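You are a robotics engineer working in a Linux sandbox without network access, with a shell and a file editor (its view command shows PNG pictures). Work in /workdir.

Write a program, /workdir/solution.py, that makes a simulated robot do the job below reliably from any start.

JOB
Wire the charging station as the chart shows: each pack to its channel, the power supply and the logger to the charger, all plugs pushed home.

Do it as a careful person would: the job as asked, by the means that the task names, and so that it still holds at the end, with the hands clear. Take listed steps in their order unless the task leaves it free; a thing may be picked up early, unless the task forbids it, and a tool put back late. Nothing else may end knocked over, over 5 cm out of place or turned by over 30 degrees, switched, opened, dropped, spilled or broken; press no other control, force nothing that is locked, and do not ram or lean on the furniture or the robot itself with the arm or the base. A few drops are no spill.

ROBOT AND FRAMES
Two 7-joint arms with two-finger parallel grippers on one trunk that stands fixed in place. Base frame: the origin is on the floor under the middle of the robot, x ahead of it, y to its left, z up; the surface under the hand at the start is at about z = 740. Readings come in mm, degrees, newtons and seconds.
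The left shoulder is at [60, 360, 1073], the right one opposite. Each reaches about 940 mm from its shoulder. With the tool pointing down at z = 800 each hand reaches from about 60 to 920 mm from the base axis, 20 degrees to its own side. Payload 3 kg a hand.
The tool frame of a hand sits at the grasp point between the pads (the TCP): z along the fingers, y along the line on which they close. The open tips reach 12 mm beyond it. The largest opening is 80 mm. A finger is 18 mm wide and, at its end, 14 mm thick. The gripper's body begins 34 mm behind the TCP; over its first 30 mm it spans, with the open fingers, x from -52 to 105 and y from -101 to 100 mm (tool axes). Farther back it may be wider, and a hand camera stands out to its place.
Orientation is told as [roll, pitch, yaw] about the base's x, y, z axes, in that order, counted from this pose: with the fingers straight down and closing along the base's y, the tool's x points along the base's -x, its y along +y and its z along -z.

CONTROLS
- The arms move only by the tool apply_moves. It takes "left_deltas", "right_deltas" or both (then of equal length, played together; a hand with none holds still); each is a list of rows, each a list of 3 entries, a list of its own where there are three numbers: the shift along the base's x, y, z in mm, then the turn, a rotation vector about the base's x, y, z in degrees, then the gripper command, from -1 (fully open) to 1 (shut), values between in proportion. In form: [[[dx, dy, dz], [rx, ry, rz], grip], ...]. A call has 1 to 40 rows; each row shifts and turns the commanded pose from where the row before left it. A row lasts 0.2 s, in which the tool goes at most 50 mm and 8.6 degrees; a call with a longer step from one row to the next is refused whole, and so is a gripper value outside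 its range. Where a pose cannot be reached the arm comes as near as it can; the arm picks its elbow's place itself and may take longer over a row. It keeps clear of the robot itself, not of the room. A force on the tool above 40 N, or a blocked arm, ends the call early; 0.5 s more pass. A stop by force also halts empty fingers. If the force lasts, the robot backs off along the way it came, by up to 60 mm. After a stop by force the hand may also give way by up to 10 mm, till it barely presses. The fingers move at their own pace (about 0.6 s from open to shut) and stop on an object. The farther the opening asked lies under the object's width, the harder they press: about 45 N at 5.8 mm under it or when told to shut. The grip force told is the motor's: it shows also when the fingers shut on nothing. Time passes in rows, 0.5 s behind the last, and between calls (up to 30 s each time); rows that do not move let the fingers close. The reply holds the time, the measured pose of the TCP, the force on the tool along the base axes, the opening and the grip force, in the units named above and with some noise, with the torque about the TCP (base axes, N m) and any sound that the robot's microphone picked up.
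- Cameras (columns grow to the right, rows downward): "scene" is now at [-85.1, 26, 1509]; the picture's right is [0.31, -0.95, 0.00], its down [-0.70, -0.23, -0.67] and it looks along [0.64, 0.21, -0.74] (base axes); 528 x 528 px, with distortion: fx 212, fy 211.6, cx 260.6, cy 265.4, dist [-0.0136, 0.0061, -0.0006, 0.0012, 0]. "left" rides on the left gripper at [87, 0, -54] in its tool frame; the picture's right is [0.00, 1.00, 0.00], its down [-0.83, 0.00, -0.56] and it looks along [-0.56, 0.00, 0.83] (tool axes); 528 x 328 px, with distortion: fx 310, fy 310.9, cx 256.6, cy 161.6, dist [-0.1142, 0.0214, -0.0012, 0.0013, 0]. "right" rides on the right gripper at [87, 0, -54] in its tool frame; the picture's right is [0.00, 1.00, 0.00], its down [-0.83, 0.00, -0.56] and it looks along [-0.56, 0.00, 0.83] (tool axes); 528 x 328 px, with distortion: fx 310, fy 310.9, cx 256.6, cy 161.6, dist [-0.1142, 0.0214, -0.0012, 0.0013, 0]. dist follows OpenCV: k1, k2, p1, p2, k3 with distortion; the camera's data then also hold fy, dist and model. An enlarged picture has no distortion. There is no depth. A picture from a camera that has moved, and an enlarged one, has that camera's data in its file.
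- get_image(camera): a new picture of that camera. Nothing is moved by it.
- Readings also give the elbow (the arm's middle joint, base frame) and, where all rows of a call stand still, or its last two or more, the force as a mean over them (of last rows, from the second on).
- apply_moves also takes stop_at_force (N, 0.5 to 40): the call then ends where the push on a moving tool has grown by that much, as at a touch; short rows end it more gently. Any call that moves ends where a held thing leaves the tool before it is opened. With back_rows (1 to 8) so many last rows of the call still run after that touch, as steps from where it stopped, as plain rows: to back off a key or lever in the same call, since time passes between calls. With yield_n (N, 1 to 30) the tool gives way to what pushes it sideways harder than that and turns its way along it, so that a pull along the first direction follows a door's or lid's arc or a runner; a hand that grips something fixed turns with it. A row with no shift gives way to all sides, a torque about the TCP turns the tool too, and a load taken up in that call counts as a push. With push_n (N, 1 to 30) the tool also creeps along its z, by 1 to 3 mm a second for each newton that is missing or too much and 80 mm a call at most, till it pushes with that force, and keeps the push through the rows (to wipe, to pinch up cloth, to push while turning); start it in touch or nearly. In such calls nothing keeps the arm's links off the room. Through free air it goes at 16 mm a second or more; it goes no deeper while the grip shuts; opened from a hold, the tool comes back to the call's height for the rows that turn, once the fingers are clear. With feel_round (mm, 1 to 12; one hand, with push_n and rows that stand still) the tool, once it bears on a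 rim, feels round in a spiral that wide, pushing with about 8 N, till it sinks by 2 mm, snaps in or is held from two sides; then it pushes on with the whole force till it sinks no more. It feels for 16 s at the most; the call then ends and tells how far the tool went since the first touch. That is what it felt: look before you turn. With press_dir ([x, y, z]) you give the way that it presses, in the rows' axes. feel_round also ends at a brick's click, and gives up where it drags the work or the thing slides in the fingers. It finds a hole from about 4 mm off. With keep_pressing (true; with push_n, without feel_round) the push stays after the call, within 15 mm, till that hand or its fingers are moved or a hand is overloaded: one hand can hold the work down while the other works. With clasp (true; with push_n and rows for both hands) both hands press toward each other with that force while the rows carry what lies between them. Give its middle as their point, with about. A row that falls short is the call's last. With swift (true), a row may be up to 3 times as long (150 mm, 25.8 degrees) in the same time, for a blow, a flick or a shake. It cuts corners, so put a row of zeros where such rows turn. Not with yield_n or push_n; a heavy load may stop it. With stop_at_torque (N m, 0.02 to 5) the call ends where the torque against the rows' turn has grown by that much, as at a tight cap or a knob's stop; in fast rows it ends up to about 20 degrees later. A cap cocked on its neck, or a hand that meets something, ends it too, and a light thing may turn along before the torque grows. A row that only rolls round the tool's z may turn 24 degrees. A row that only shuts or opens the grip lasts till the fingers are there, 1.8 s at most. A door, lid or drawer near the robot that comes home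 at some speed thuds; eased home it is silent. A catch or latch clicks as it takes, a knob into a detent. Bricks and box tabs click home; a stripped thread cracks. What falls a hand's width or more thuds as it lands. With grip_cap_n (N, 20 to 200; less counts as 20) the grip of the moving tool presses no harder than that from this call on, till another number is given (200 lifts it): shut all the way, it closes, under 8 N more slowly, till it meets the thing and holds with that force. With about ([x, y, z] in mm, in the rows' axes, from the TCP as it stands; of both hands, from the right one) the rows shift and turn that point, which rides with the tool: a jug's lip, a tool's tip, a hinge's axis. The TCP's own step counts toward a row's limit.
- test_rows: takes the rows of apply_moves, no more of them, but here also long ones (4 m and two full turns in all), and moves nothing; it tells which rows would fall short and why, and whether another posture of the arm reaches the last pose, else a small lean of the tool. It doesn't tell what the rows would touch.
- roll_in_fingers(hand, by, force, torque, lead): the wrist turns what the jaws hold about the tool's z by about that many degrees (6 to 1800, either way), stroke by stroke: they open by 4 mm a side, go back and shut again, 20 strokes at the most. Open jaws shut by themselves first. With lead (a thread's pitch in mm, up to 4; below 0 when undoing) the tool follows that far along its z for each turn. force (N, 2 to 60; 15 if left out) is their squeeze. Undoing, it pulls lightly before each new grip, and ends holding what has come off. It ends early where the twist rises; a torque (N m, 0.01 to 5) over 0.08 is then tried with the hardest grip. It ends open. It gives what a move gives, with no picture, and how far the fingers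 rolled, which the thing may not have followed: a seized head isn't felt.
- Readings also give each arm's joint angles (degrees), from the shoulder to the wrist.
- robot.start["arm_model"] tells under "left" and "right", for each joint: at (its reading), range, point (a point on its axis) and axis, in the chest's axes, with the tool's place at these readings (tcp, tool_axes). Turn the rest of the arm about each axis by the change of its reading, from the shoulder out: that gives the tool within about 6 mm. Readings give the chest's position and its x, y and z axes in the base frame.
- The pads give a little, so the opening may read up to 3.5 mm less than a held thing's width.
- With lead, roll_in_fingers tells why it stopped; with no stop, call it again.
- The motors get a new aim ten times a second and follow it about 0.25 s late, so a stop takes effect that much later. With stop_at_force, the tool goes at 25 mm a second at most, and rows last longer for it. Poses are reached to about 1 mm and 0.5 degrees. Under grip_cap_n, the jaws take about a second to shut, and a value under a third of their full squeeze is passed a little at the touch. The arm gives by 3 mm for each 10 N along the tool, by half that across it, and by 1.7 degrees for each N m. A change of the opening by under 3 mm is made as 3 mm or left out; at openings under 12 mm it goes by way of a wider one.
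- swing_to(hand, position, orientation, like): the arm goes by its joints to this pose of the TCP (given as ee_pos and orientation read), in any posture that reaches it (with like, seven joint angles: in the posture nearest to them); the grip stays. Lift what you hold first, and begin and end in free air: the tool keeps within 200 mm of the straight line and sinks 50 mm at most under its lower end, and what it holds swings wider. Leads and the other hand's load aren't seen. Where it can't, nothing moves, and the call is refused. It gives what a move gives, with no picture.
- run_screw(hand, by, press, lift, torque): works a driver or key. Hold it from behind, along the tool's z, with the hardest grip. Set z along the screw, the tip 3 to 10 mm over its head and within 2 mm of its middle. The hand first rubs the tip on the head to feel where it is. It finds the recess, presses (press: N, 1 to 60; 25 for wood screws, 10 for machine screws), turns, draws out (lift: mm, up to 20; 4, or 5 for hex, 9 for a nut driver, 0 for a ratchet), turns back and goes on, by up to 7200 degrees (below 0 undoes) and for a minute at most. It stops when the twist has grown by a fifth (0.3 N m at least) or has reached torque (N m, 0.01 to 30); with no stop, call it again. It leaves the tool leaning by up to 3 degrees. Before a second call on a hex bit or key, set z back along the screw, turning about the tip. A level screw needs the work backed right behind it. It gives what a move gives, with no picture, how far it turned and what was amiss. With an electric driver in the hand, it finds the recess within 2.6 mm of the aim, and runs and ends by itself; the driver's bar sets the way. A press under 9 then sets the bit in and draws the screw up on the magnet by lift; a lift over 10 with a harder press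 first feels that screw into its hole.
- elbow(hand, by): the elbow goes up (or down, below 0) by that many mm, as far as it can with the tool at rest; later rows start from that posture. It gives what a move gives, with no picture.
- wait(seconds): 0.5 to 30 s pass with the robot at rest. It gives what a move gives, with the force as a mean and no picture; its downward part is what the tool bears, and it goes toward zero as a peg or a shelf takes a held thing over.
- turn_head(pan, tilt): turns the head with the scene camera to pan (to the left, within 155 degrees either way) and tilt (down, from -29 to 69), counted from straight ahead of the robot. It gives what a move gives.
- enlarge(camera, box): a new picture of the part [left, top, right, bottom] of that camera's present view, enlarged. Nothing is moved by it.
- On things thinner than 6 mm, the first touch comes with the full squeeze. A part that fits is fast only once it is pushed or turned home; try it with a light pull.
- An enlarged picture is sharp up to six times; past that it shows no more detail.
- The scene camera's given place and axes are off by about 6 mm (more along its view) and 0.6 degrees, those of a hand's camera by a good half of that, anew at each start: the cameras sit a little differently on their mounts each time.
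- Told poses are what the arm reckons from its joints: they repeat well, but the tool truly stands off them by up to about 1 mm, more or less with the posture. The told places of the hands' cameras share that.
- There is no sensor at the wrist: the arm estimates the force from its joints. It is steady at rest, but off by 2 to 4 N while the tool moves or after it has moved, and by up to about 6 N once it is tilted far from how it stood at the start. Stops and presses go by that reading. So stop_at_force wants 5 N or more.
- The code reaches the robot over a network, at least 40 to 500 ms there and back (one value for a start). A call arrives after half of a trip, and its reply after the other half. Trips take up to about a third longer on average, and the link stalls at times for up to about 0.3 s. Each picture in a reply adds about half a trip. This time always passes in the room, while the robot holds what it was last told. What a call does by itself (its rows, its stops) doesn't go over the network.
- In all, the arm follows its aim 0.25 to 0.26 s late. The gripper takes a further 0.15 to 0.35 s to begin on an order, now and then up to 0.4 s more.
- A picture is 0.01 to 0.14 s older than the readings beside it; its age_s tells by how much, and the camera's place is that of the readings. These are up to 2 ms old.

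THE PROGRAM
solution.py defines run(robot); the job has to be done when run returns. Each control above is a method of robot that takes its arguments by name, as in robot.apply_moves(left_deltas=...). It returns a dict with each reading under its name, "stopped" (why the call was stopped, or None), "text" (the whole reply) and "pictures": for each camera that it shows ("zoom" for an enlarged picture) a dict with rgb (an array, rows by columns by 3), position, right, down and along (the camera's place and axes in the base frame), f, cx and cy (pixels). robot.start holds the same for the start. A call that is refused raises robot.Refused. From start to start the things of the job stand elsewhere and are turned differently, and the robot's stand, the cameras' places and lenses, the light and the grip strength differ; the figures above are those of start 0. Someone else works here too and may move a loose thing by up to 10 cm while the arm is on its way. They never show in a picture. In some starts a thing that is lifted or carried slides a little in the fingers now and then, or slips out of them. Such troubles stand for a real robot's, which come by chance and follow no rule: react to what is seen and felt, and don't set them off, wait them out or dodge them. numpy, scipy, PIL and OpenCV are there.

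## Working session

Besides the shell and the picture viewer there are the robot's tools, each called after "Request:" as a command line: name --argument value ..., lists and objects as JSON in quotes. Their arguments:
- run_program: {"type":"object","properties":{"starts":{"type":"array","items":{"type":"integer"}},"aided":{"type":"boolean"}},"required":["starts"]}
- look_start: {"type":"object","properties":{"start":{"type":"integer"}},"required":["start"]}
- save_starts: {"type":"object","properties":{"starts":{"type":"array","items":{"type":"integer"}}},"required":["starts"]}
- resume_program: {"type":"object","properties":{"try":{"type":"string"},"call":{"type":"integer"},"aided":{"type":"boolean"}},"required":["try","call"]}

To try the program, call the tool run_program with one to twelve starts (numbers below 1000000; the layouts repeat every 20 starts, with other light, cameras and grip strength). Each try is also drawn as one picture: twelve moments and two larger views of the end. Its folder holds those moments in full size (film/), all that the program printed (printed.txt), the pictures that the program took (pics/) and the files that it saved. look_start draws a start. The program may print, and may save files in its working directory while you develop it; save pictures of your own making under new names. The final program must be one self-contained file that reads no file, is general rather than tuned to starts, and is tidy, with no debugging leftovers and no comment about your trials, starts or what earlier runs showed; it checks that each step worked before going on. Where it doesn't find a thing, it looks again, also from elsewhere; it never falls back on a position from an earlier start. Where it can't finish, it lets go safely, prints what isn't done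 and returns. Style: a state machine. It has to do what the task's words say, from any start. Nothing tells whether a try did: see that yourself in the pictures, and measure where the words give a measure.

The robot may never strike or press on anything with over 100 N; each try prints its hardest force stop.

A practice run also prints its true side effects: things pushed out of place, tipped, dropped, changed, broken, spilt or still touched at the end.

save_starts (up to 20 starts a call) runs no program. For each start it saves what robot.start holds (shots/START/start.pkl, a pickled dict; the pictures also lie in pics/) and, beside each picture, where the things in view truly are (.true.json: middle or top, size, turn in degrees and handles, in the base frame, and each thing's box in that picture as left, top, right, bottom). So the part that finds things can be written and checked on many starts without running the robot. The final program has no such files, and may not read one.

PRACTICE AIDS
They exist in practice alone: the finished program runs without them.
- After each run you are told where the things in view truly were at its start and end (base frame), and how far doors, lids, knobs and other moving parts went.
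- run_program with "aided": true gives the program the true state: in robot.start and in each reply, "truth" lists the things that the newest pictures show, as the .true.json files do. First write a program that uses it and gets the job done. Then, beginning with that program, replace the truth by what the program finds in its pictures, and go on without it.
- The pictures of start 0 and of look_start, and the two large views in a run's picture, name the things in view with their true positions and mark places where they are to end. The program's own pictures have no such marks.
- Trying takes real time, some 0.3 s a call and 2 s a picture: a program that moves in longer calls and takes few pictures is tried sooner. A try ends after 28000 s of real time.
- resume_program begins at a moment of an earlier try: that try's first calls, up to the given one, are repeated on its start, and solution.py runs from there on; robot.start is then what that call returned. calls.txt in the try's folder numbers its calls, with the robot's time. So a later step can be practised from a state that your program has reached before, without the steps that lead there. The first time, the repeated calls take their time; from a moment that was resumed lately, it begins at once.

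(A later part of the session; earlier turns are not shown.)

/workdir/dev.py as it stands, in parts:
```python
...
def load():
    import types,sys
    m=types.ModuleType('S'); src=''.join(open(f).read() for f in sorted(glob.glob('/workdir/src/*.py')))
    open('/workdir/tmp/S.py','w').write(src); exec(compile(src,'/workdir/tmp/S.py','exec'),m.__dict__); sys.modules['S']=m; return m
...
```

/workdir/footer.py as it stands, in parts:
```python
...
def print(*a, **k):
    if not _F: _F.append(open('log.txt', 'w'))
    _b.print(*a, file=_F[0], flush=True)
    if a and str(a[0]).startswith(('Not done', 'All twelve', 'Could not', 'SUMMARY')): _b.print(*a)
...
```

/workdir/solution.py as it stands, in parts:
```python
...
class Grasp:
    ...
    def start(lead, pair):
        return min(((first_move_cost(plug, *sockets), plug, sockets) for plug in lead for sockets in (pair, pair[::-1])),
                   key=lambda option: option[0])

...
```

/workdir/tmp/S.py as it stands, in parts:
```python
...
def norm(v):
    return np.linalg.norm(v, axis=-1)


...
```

```bash
cd /workdir; cat footer.py dev.py t6.py t8.py tools_m.py; ls runs shots | head -80
```

```text
# ======================= development harness =======================
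import pickle, time as _time
np.set_printoptions(precision=1, suppress=True, linewidth=200)
_LOG = []
import builtins as _b
_F = []
def print(*a, **k):
    if not _F: _F.append(open('log.txt', 'w'))
    _b.print(*a, file=_F[0], flush=True)
    if a and str(a[0]).startswith(('Not done', 'All twelve', 'Could not', 'SUMMARY')): _b.print(*a)
_N = [0]
class _Proxy:
    def __init__(s, robot): s._r = robot; s.start = robot.start; s.Refused = robot.Refused; s.n = 0; s.truth = []
    def __getattr__(s, name):
        def call(**kw):
            s.n += 1
            if s.n > 650: raise RuntimeError('call limit')
            try: r = getattr(s._r, name)(**kw)
            except s._r.Refused as e:
                _LOG.append((name, kw, str(e))); raise
            _LOG.append((name, kw, r))
            if 'pictures' in r and r['pictures']: s.truth = r.get('truth', [])
            if name == 'apply_moves':
                h = 'left' if 'left_deltas' in kw else 'right'; arm = _JOB[0].arms[h == 'right']; p = arm.frame.inverse() @ Pose(r[h + '_ee_pos'], turn(*r[h + '_orientation'][::-1]))
                extra = [x for x in r['text'].split('\n') if not x.startswith(('t:', 'left_', 'right_', 'chest', 'head')) and 'joints allow' not in x]
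                print(f'   c{s.n} t{r["t"]} {h[0]} n{len(kw[h + "_deltas"])}', p.pos, 'y%.0f p%.1f' % (p.yaw, p.pitch), 'w', r[h + '_width'], 'F', r[h + '_wrist_force'], {k: v for k, v in kw.items() if 'deltas' not in k and k != 'press_dir'} or '', (r['stopped'] or '')[:90], extra or '')
            return r
        return call
_JOB = [None]
def _save(name, im, q=88):
    cv2.imwrite(name + '.jpg', np.ascontiguousarray(np.clip(im, 0, 255).astype(np.uint8)[:, :, ::-1]), [cv2.IMWRITE_JPEG_QUALITY, q])
def _im(x, gain=1): return np.ascontiguousarray(np.clip(x * gain, 0, 255).astype(np.uint8))
def _poly(im, uv, c, closed=False): cv2.polylines(im, [np.round(uv).astype(np.int32)], closed, c, 1)
def _hull(im, uv, c): cv2.polylines(im, [cv2.convexHull(np.round(uv).astype(np.int32))], True, c, 1)
def _tag(): return 'd%03d' % _JOB[0].link.robot.n
def _wrap_state(name):
    f = getattr(Job, name)
    def g(self):
        t = _time.process_time()
        print(f'{name.upper()} @c{self.link.robot.n}')
        try: return f(self)
        finally:
            if name == 'choose': _draw_choice(self)
            if name == 'calibrate': a = self.grasp.arm; print('   frame', a.frame.pos, a.frame.yaw, 'mount', a.mount and a.mount.pos)
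            if _time.process_time() - t > 6: print('   cpu %.1f' % (_time.process_time() - t))
    setattr(Job, name, g)
def _draw_choice(job):
    T = job.table; im = _im(T.rgb)
    cols = [(0, 0, 255), (0, 200, 255), (255, 0, 255), (0, 160, 0), (0, 255, 0), (120, 60, 255)]
    for n, lead in enumerate(job.leads):
        for m, p in enumerate(lead):
            if p.seen:
                _hull(im, T.project(p.pose(plug_corners(p.kind))), cols[n])
                u = T.project(p.pose([30, 0, 0]) if p.socket is None else p.pose([-30, 12, -25])); cv2.putText(im, f'{n}{"ab"[m]}' + ('C' if p.covered else ''), (int(u[0]) - 8, int(u[1])), 0, 0.4, cols[n], 1)
            if p.cord is not None and (m == 0 or not p.whole): _poly(im, T.project(p.cord), cols[n])
    g = job.grasp
    print('   ', ' '.join(f'{n // 2}{"ab"[n % 2]}:' + (f'S{p.socket}' + '?' * (not p.firm) if p.socket is not None else '(%.0f,%.0f,%.0f)' % (*p.pose.pos[:2], p.pose.yaw) if p.seen else 'UNSEEN') + '!' * (not p.whole) + 'C' * p.covered for n, p in enumerate(job.plugs)))
    if g and not all(p.firm for p in job.plugs):
        n = job.plugs.index(g.plug)
        print(f'    -> {n // 2}{"ab"[n % 2]} {g.plug.kind} {g.way.name} goal {g.plug.goal} {g.arm.side} cost %.1f' % g.cost, g.pose.pos, 'yaw %.0f tilt %.0f open %.0f' % (g.pose.yaw, -g.pose.pitch, g.opening), g.end.pos if g.end else '')
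        for s in (-1, 1): _hull(im, T.project(g.pose(grid((-9, 9), (s * g.opening / 2, s * (g.opening / 2 + 14)), [-12]))), (255, 255, 255))
        if g.end: _poly(im, T.project([g.pose.pos * [1, 1, 0], g.end.pos * [1, 1, 0]]), (255, 255, 255))
    cv2.putText(im, _tag() + (' ' + g.way.name if g else ''), (5, 390), 0, 0.6, (255, 255, 0), 1)
    _save(_tag() + '_survey', im)
for _s in State:
    if _s is not State.DONE: _wrap_state(_s.name.lower())
_gauge = gauge_plug
def gauge_plug(view, kind, expected):
    p, q = _gauge(view, kind, expected)
    job = _JOB[0]; im = _im(view.rgb.astype(np.float32), 1.4)
    for c, w, m, a in plug_parts(kind, 0.5)[:2]: _hull(im, view.project(p(m)), (0, 255, 255))
    w = job.grasp.arm.told_pose @ p
    T = [t for t in job.link.robot.truth if 'plug' in t['name'] and norm(np.array(t['centre']) - w.pos) < 15]
    print('    gauge', kind, 'exp', expected.pos, '%.1f' % expected.pitch, 'got', p.pos, '%.1f' % p.pitch, 'q %.1f' % q, *(('err', w.pos - T[0]['centre'], 'pitch %.1f' % w.pitch, T[0].get('tilt')) if T else ()))
    _save(_tag() + '_gauge', im); return p, q
_fit = TableMap.fit_plug
def _fit_plug(self, kind, fields, spacing, starts):
    p, q = _fit(self, kind, fields, spacing, starts)
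    if self.step < 0.9:
        job = _JOB[0]; im = _im(self.rgb, 1.3); _hull(im, self.project(p(plug_corners(kind))), (0, 255, 255)); _save(_tag() + '_near', im)
        old = job.grasp.plug.pose
        print('    near', kind, p.pos[:2], '%.0f' % p.yaw, 'shift', (p.pos - old.pos)[:2], '%.0f' % wrap(p.yaw - old.yaw), 'q %.2f' % q)
    return p, q
TableMap.fit_plug = _fit_plug
_fs = fit_station
def fit_station(views, frame, spread, pads=(), **kw):
    r = _fs(views, frame, spread, pads, **kw)
    print('    fit_station from', frame.pos, 'to', r[0].pos, '%.2f' % r[0].yaw, 'mount', r[1].pos, Rotation.from_matrix(r[1].axes).as_rotvec(degrees=True) * 10, 'pads', len(pads), 'sightings', [k for _, k, _ in r[2]])
    return r
def run(robot):
    _JOB[0] = job = Job(_Proxy(robot))
    try:
        _EXTRA(job) if '_EXTRA' in globals() else job.run()
    finally:
        if not getattr(robot, 'replay', False): pickle.dump((robot.start, _LOG), open('log.pkl', 'wb'))
import glob,pickle,numpy as np,cv2,time
np.set_printoptions(precision=2,suppress=True,linewidth=170)
def load():
    import types,sys
    m=types.ModuleType('S'); src=''.join(open(f).read() for f in sorted(glob.glob('/workdir/src/*.py')))
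    open('/workdir/tmp/S.py','w').write(src); exec(compile(src,'/workdir/tmp/S.py','exec'),m.__dict__); sys.modules['S']=m; return m
def coll(s):
    d=glob.glob(f'/workdir/runs/00[78]_start{s}')[0]
    return {e[0]:e[1] for e in pickle.load(open(d+'/log.pkl','rb'))}
def pic(r): return list(r['pictures'].values())[0]
def save(name,im): cv2.imwrite('/workdir/tmp/'+name,np.clip(im,0,255).astype(np.uint8)[:,:,::-1])
from dev import *
import sys,os,types
os.makedirs('tmp/o',exist_ok=True); 
F=pickle.load(open('tmp/frames.pkl','rb'))
S=types.ModuleType('S'); exec(compile(open('solution.py').read(),'/workdir/solution.py','exec'),S.__dict__)
data={s:coll(s) for s in map(int,sys.argv[1:])}
os.chdir('tmp/o')
for s,L in data.items():
    f=F[s]; fr=S.Pose(f[0],f[1]); vs=[S.View(pic(L[n])).seen_from(fr,S.Pose(f[2],f[3])) for n in('t0','t1')]
    R=types.SimpleNamespace(start={},Refused=Exception); job=S.Job(S._Proxy(R)); S._JOB[0]=job; job.link.robot.n=s
    for a in job.arms: a.frame=fr
    job.pairs=[(2,4),(1,5),(10,6),(9,7),(0,3),(11,8)]
    t=time.time(); job.table=S.TableMap(vs,(-380,20),(-480,450),1.0)
    for kind in S.PLUG_SIZE:
        st=S.match_plugs(job.table,[p for p in job.plugs if p.kind==kind])
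        if st: print('STRAY',kind,[p.pos for p in st])
    S.raise_cords(job.table,job.plugs); t1=time.time()
    job.choose(); print('   time %.1f %.1f'%(t1-t,time.time()-t1), [p.goal for p in job.plugs])
from dev import *
import sys,time
S=load(); F=pickle.load(open('tmp/frames.pkl','rb'))
pairs=[(2,4),(1,5),(10,6),(9,7),(0,3),(11,8)]
import os
for s in range(20,40):
    L=coll(s); f=F[s]; fr=S.Pose(f[0],f[1]); vs=[S.View(pic(L[n])).seen_from(fr,S.Pose(f[2],f[3])) for n in('t0','t1')]
    T=S.TableMap(vs,(-380,20),(-480,450),1.0)
    leads=[(S.Plug(k),S.Plug(k)) for k in ['yellow']*4+['black','white']]
    for a,b in leads: a.mate,b.mate=b,a
    plugs=[p for l in leads for p in l]
    for k in S.PLUG_SIZE: S.match_plugs(T,[p for p in plugs if p.kind==k])
    S.sort_layers(T,plugs); S.raise_cords(T,plugs)
    if not all(p.seen for p in plugs): print(s,'unseen'); continue
    name=lambda p: p.kind[0].upper()+'%.0f'%p.pose.pos[1]
    und=[f'{name(l[0])}<{name(m[0])}:%.1f'%l[0].under[m[0]] for l in leads for m in leads if m[0] in l[0].under]
    t=time.time(); R=S.rank_plugs(leads,pairs); t=time.time()-t
    base=min(c for c,g in S.share_sockets(leads,pairs))
    print(s,'whole' if all(p.whole for p in plugs) else 'BROKEN','base %.1f'%base,[(name(p),int(S.SOCKET_Y[g[p]]),round(float(c-base),1)) for c,p,g in R[:3]],' '.join(und),'cov',[name(p) for p in plugs if p.beneath],'%.1fs'%t)
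    im=np.ascontiguousarray(np.clip(T.rgb,0,255).astype(np.uint8)); im[T.bulky]//=2
    for l in leads: cv2.polylines(im,[np.round(T.project(S.future_cord(l,R[0][2],l))).astype(np.int32)],False,(0,255,255),1)
    p=R[0][1]; cv2.polylines(im,[np.round(T.project(S.future_cord((p,p.mate),R[0][2],[p]))).astype(np.int32)],False,(0,0,255),1)
    save(f'o/r{s}.png',im)
import cv2, numpy as np, sys
def montage(files,out,cols=2,scale=1.0,labels=True):
    ims=[]
    for f in files:
        im=cv2.imread(f) if isinstance(f,str) else f
        if scale!=1: im=cv2.resize(im,None,fx=scale,fy=scale,interpolation=cv2.INTER_CUBIC if scale>1 else cv2.INTER_AREA)
        im=im.copy()
        if labels and isinstance(f,str): cv2.putText(im,f[-28:],(3,12),cv2.FONT_HERSHEY_SIMPLEX,0.4,(0,255,255),1)
        ims.append(im)
    h=max(i.shape[0] for i in ims); w=max(i.shape[1] for i in ims)
    rows=(len(ims)+cols-1)//cols
    M=np.zeros((rows*h,cols*w,3),np.uint8)
    for k,i in enumerate(ims):
        M[(k//cols)*h:(k//cols)*h+i.shape[0],(k%cols)*w:(k%cols)*w+i.shape[1]]=i
    cv2.imwrite(out,M)
if __name__=='__main__':
    montage(sys.argv[4:],sys.argv[1],int(sys.argv[2]),float(sys.argv[3]))
runs:
002_start0
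003_start0
004_start0
005_start0
006_start0
007_start20
007_start21
007_start22
007_start23
007_start24
007_start25
007_start26
007_start27
007_start28
007_start29
008_start30
008_start31
008_start32
008_start33
008_start34
008_start35
008_start36
008_start37
008_start38
008_start39
009_start20
009_start22
009_start25
009_start30
010_start20
010_start21
010_start22
010_start34
011_start20
011_start21
011_start24
011_start25
011_start26
011_start27
011_start30
011_start34

shots:
0
1
10
11
12
13
14
15
16
17
18
19
2
3
4
5
6
7
8
9
```

View /workdir/start0/pics/000_scene.png

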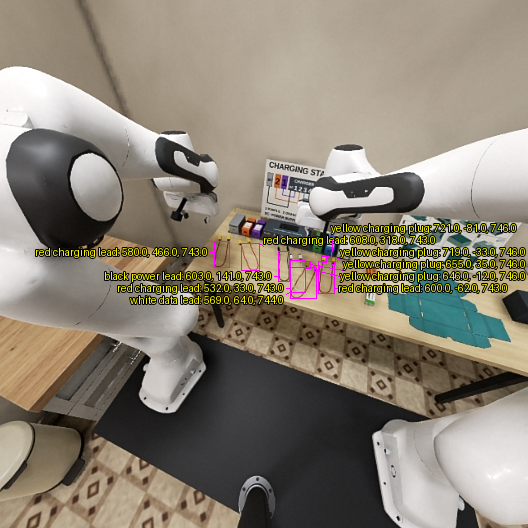

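```bash
cd /workdir; python3 tools_m.py tmp/m.png 2 0.9 tmp/o/r20.png tmp/o/r21.png tmp/o/r22.png tmp/o/r25.png tmp/o/r35.png tmp/o/r37.png tmp/o/r38.png tmp/o/r30.png; ls runs/009_start2* runs/009_start30 | head -150
```

```text
runs/009_start20:
calls.txt
d008_survey.jpg
d026_near.jpg
d030_gauge.jpg
d036_survey.jpg
d038_near.jpg
d042_gauge.jpg
d048_survey.jpg
d050_near.jpg
d054_gauge.jpg
d060_survey.jpg
d074_near.jpg
d078_gauge.jpg
d084_survey.jpg
d086_near.jpg
d090_gauge.jpg
d096_survey.jpg
d098_near.jpg
d1001_survey.jpg
d1010_survey.jpg
d1019_survey.jpg
d101_survey.jpg
d1028_survey.jpg
d1037_survey.jpg
d103_near.jpg
d1046_survey.jpg
d1055_survey.jpg
d1064_survey.jpg
d106_survey.jpg
d1073_survey.jpg
d1082_survey.jpg
d108_near.jpg
d1091_survey.jpg
d1100_survey.jpg
d1109_survey.jpg
d1118_survey.jpg
d111_survey.jpg
d1127_survey.jpg
d1136_survey.jpg
d113_near.jpg
d1145_survey.jpg
d1154_survey.jpg
d1163_survey.jpg
d116_survey.jpg
d1172_survey.jpg
d1181_survey.jpg
d118_near.jpg
d1190_survey.jpg
d1199_survey.jpg
d1208_survey.jpg
d1217_survey.jpg
d121_survey.jpg
d1226_survey.jpg
d1235_survey.jpg
d123_near.jpg
d1244_survey.jpg
d1253_survey.jpg
d126_survey.jpg
d128_near.jpg
d131_survey.jpg
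d133_near.jpg
d136_survey.jpg
d138_near.jpg
d142_gauge.jpg
d149_survey.jpg
d151_near.jpg
d155_gauge.jpg
d161_survey.jpg
d163_near.jpg
d166_survey.jpg
d168_near.jpg
d176_survey.jpg
d178_near.jpg
d182_gauge.jpg
d188_survey.jpg
d190_near.jpg
d194_gauge.jpg
d200_gauge.jpg
d208_survey.jpg
d216_survey.jpg
d224_survey.jpg
d232_survey.jpg
d240_survey.jpg
d248_survey.jpg
d256_survey.jpg
d263_survey.jpg
d271_survey.jpg
d279_survey.jpg
d281_near.jpg
d285_gauge.jpg
d291_survey.jpg
d293_survey.jpg
d296_survey.jpg
d299_survey.jpg
d308_survey.jpg
d317_survey.jpg
d326_survey.jpg
d335_survey.jpg
d344_survey.jpg
d353_survey.jpg
d362_survey.jpg
d371_survey.jpg
d380_survey.jpg
d389_survey.jpg
d398_survey.jpg
d407_survey.jpg
d416_survey.jpg
d425_survey.jpg
d434_survey.jpg
d443_survey.jpg
d452_survey.jpg
d461_survey.jpg
d470_survey.jpg
d479_survey.jpg
d488_survey.jpg
d497_survey.jpg
d506_survey.jpg
d515_survey.jpg
d524_survey.jpg
d533_survey.jpg
d542_survey.jpg
d551_survey.jpg
d560_survey.jpg
d569_survey.jpg
d578_survey.jpg
d587_survey.jpg
d596_survey.jpg
d605_survey.jpg
d614_survey.jpg
d623_survey.jpg
d632_survey.jpg
d641_survey.jpg
d650_survey.jpg
d659_survey.jpg
d668_survey.jpg
d677_survey.jpg
d686_survey.jpg
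d695_survey.jpg
d704_survey.jpg
d713_survey.jpg
d722_survey.jpg
d731_survey.jpg
d740_survey.jpg
d749_survey.jpg
d758_survey.jpg
d767_survey.jpg
d776_survey.jpg
d785_survey.jpg
d794_survey.jpg
```

View /workdir/tmp/m.png

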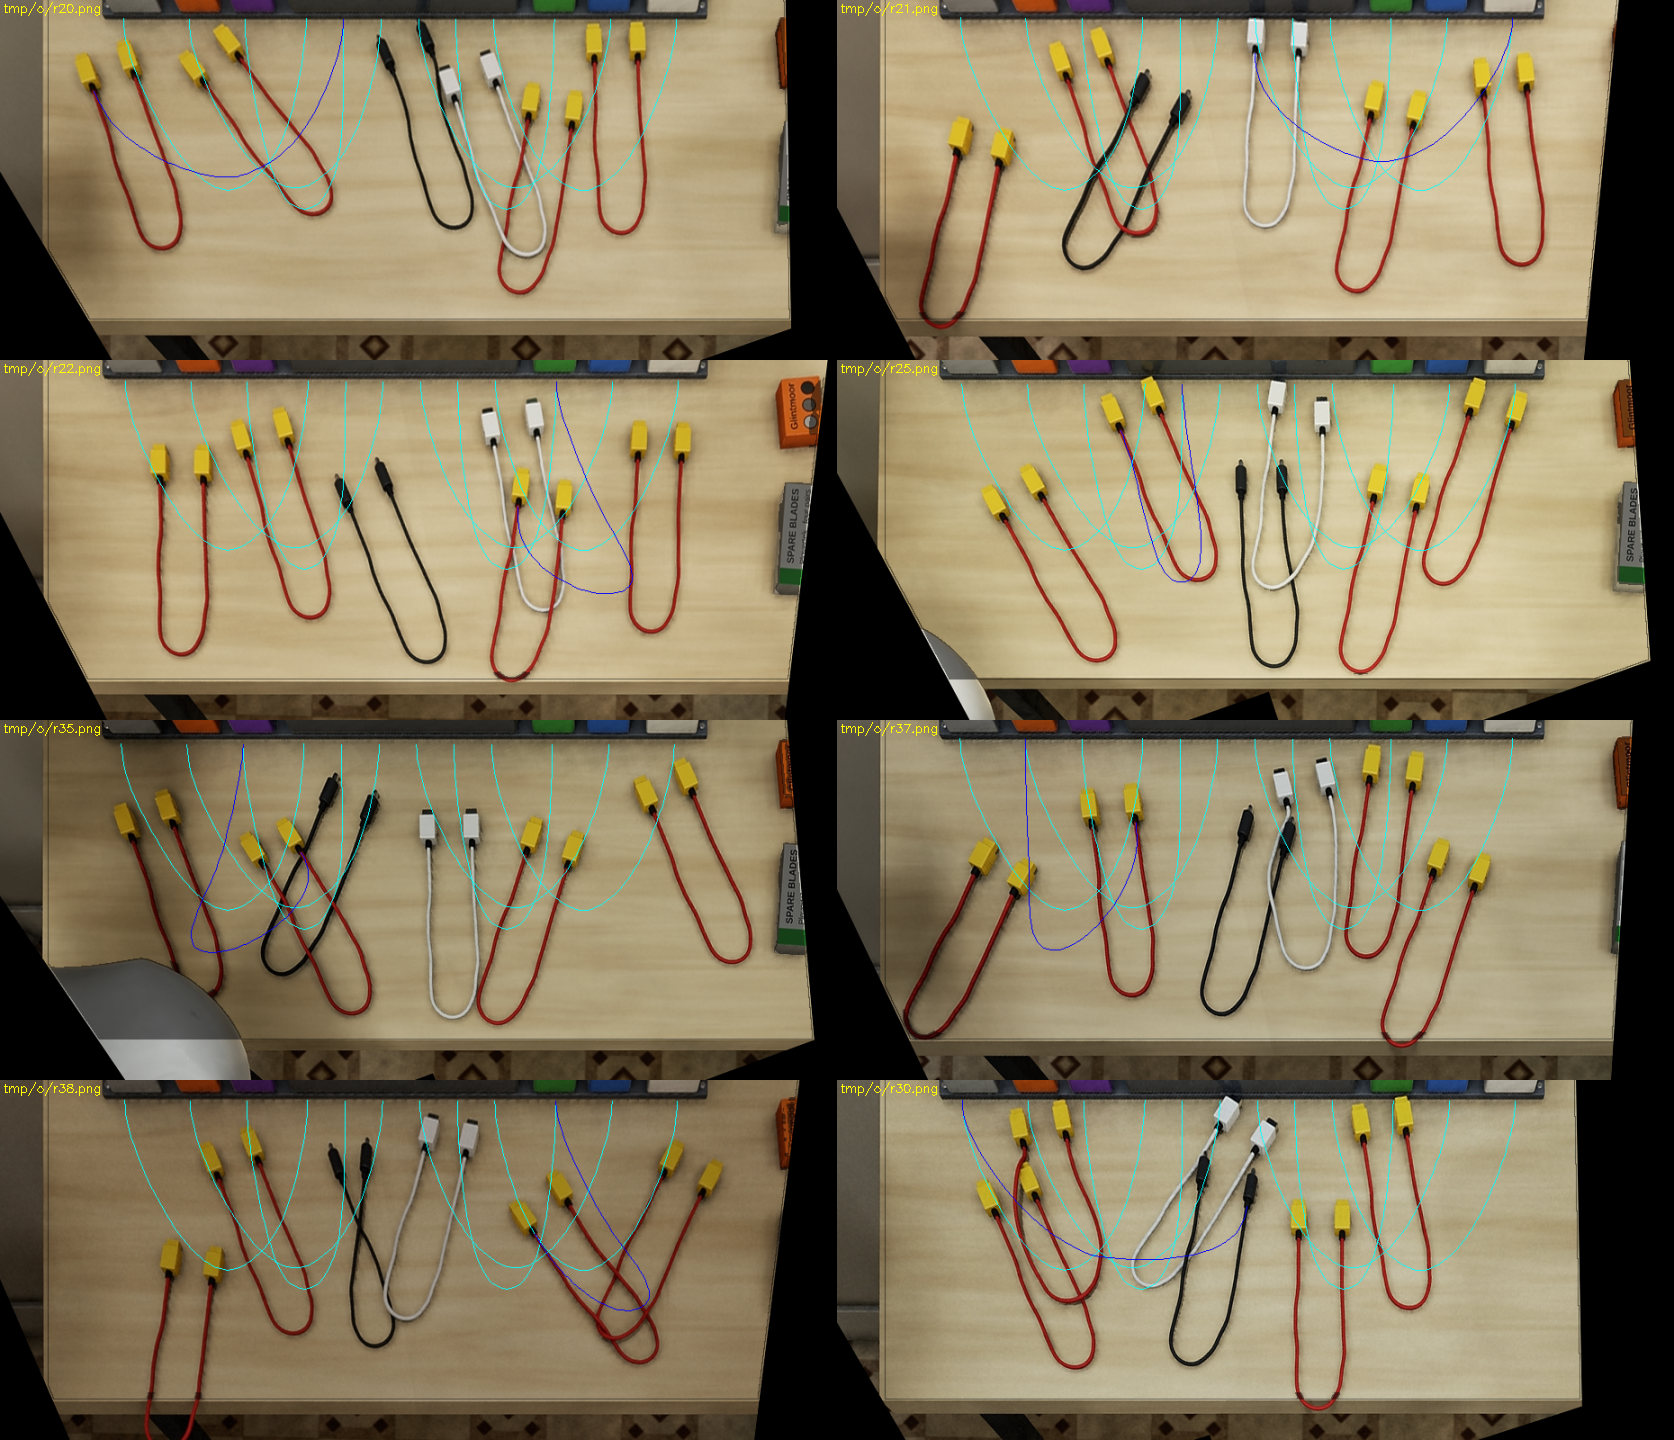

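```bash
cd /workdir; for s in 22 25 30; do ls runs/009_start$s/*_survey.jpg | sed 's/.*\///' | sort -V | head -24 | tr '\n' ' '; echo; done; python3 tools_m.py tmp/m.png 2 0.9 runs/009_start20/d036_survey.jpg runs/009_start20/d048_survey.jpg runs/009_start20/d060_survey.jpg runs/009_start20/d084_survey.jpg runs/009_start20/d096_survey.jpg runs/009_start20/d149_survey.jpg runs/009_start20/d161_survey.jpg runs/009_start20/d188_survey.jpg
```

```text
d008_survey.jpg d034_survey.jpg d047_survey.jpg d075_survey.jpg d087_survey.jpg d099_survey.jpg d111_survey.jpg d123_survey.jpg d135_survey.jpg d147_survey.jpg d159_survey.jpg d171_survey.jpg d181_survey.jpg d199_survey.jpg d209_survey.jpg d214_survey.jpg d219_survey.jpg d224_survey.jpg d234_survey.jpg d244_survey.jpg d261_survey.jpg d271_survey.jpg d276_survey.jpg d281_survey.jpg 
d016_survey.jpg d044_survey.jpg d052_survey.jpg d060_survey.jpg d068_survey.jpg d076_survey.jpg d084_survey.jpg d092_survey.jpg d100_survey.jpg d108_survey.jpg d116_survey.jpg d124_survey.jpg d132_survey.jpg d140_survey.jpg d148_survey.jpg d156_survey.jpg d164_survey.jpg d172_survey.jpg d180_survey.jpg d188_survey.jpg d196_survey.jpg d204_survey.jpg d212_survey.jpg d220_survey.jpg 
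d008_survey.jpg d039_survey.jpg d066_survey.jpg d078_survey.jpg d090_survey.jpg d102_survey.jpg d114_survey.jpg d126_survey.jpg d133_survey.jpg d140_survey.jpg d147_survey.jpg d159_survey.jpg d171_survey.jpg d183_survey.jpg d193_survey.jpg d203_survey.jpg d215_survey.jpg d223_survey.jpg d231_survey.jpg d239_survey.jpg d247_survey.jpg d255_survey.jpg d263_survey.jpg d271_survey.jpg 
```

View /workdir/tmp/m.png

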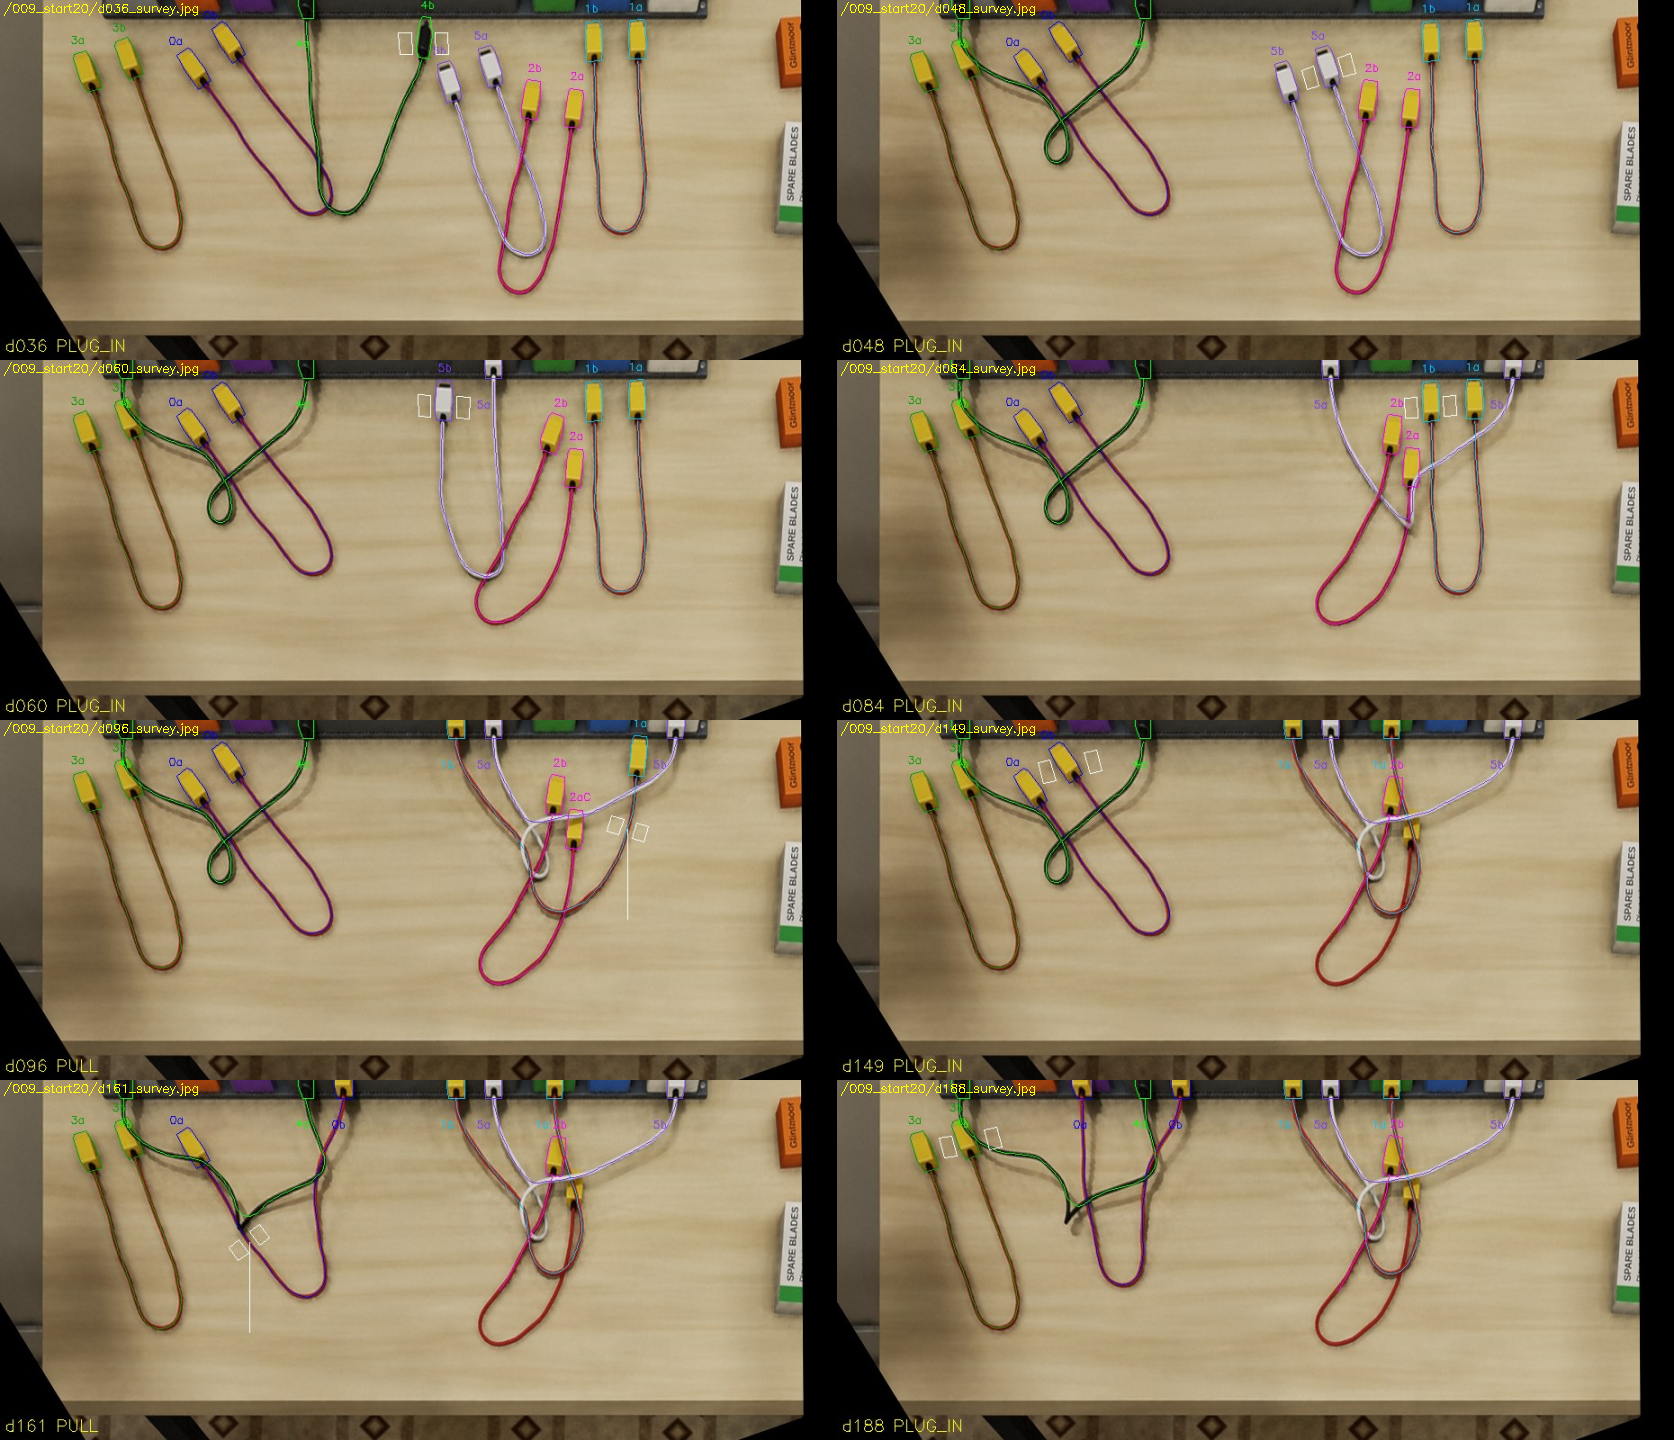

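```bash
cd /workdir; cat > tmp/reach.py <<'E'
import pickle,numpy as np
from scipy.spatial.transform import Rotation as R
s=pickle.load(open('shots/0/start.pkl','rb')); m=s['arm_model']['left']
print(m.keys() if isinstance(m,dict) else type(m))
J=m['joints'] if 'joints' in m else m
for j in J: print(j)
P=[np.array(j['point'],float) for j in J]; A=[np.array(j['axis'],float) for j in J]
for q in (J[3]['range'][1], J[3]['range'][1]-3,J[3]['range'][1]-6,J[3]['range'][1]-10, 27):
    w=R.from_rotvec(A[3]*np.radians(q-J[3]['at'])).apply(P[5]-P[3])+P[3]
    print(q,np.linalg.norm(w-P[1]))
E
python3 tmp/reach.py; grep -h "did not get\|short\|reach" runs/011_start*/log.txt runs/011_start*/printed.txt 2>/dev/null | head -8
```

```text
dict_keys(['at', 'range', 'point', 'axis', 'slides', 'tcp', 'tool_axes'])
at
range
point
axis
slides
tcp
tool_axes
   c32 t43.9 l n16 [-420.9  211.   165.8] y60 p0.5 w 2.5 F [-0.7, -0.8, 0.5]   ['left hand out of reach, approached as far as the arm can: row 7 (row 7: joint 5, 6 at its end (1 is at the shoulder); short by 5.0 mm and 0.0 degrees)']
   c34 t45.1 l n17 [-417.4  211.1  166. ] y60 p0.5 w 2.5 F [-0.5, -0.5, 0.2]   ['left hand out of reach, approached as far as the arm can: row 1 (row 1: joint 5, 6 at its end (1 is at the shoulder); short by 20.0 mm and 2.0 degrees)']
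   c40 t53.5 l n16 [-469.9  -47.6   61.7] y-81 p-0.1 w 2.3 F [1.2, 0.9, 0.2]   ['left hand out of reach, approached as far as the arm can: row 2 (row 2: joint 4 at its end (1 is at the shoulder); short by 17.0 mm and 0.0 degrees)']
   c42 t55.1 l n26 [-467.4  -46.4   63. ] y-81 p-0.1 w 2.3 F [0.6, 0.1, 0.1]   ['left hand out of reach, approached as far as the arm can: row 1 (row 1: joint 4 at its end (1 is at the shoulder); short by 22.0 mm and 0.0 degrees)']
   c30 t35.3 l n10 [-393.4  174.6   23. ] y83 p-0.0 w 2.7 F [0.4, 1.5, 0.7]   ["left hand out of reach, approached as far as the arm can: row 5 (row 5: the arm would meet the robot's body; short by 23.0 mm and 0.0 degrees)"]
the left hand did not get there
   c32 t36.3 l n20 [-393.2  174.7   22.9] y83 p-0.0 w 2.7 F [0.3, 1.6, 0.7]   ["left hand out of reach, approached as far as the arm can: row 1 (row 1: the arm would meet the robot's body; short by 19.0 mm and 0.0 degrees)"]
   c30 t44.7 l n8 [-440.3  210.3   38.6] y-86 p-0.2 w 2.5 F [1.4, 0.4, -0.2]   ["left hand out of reach, approached as far as the arm can: row 7 (row 7: the arm would meet the robot's body; short by 14.0 mm and 0.0 degrees)"]Traceback (most recent call last):
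  File "/workdir/tmp/reach.py", line 7, in <module>
    P=[np.array(j['point'],float) for j in J]; A=[np.array(j['axis'],float) for j in J]
                ~^^^^^^^^^
TypeError: string indices must be integers, not 'str'
```

```bash
cd /workdir; cat > tmp/reach.py <<'E'
import pickle,numpy as np
from scipy.spatial.transform import Rotation as R
s=pickle.load(open('shots/0/start.pkl','rb')); m=s['arm_model']['left']
print(m['range'],m['at'])
P=np.array(m['point'],float); A=np.array(m['axis'],float)
for q in (m['range'][3][1], m['range'][3][1]-3,m['range'][3][1]-6,m['range'][3][1]-10, 27):
    w=R.from_rotvec(A[3]*np.radians(q-m['at'][3])).apply(P[5]-P[3])+P[3]
    print(q,np.linalg.norm(w-P[1]))
E
python3 tmp/reach.py
```

```text
[[-164.0, 164.0], [-99.0, 99.0], [-164.0, 164.0], [6.0, 174.0], [-164.0, 164.0], [-33.0, 179.0], [-209.0, 119.0]] [-17.06, -19.77, 1.96, 144.68, 0.77, 55.03, -15.75]
174.0 212.5828562998838
171.0 229.68207877238947
168.0 246.75302848477932
164.0 269.40770170877846
27 719.4853080871147
```

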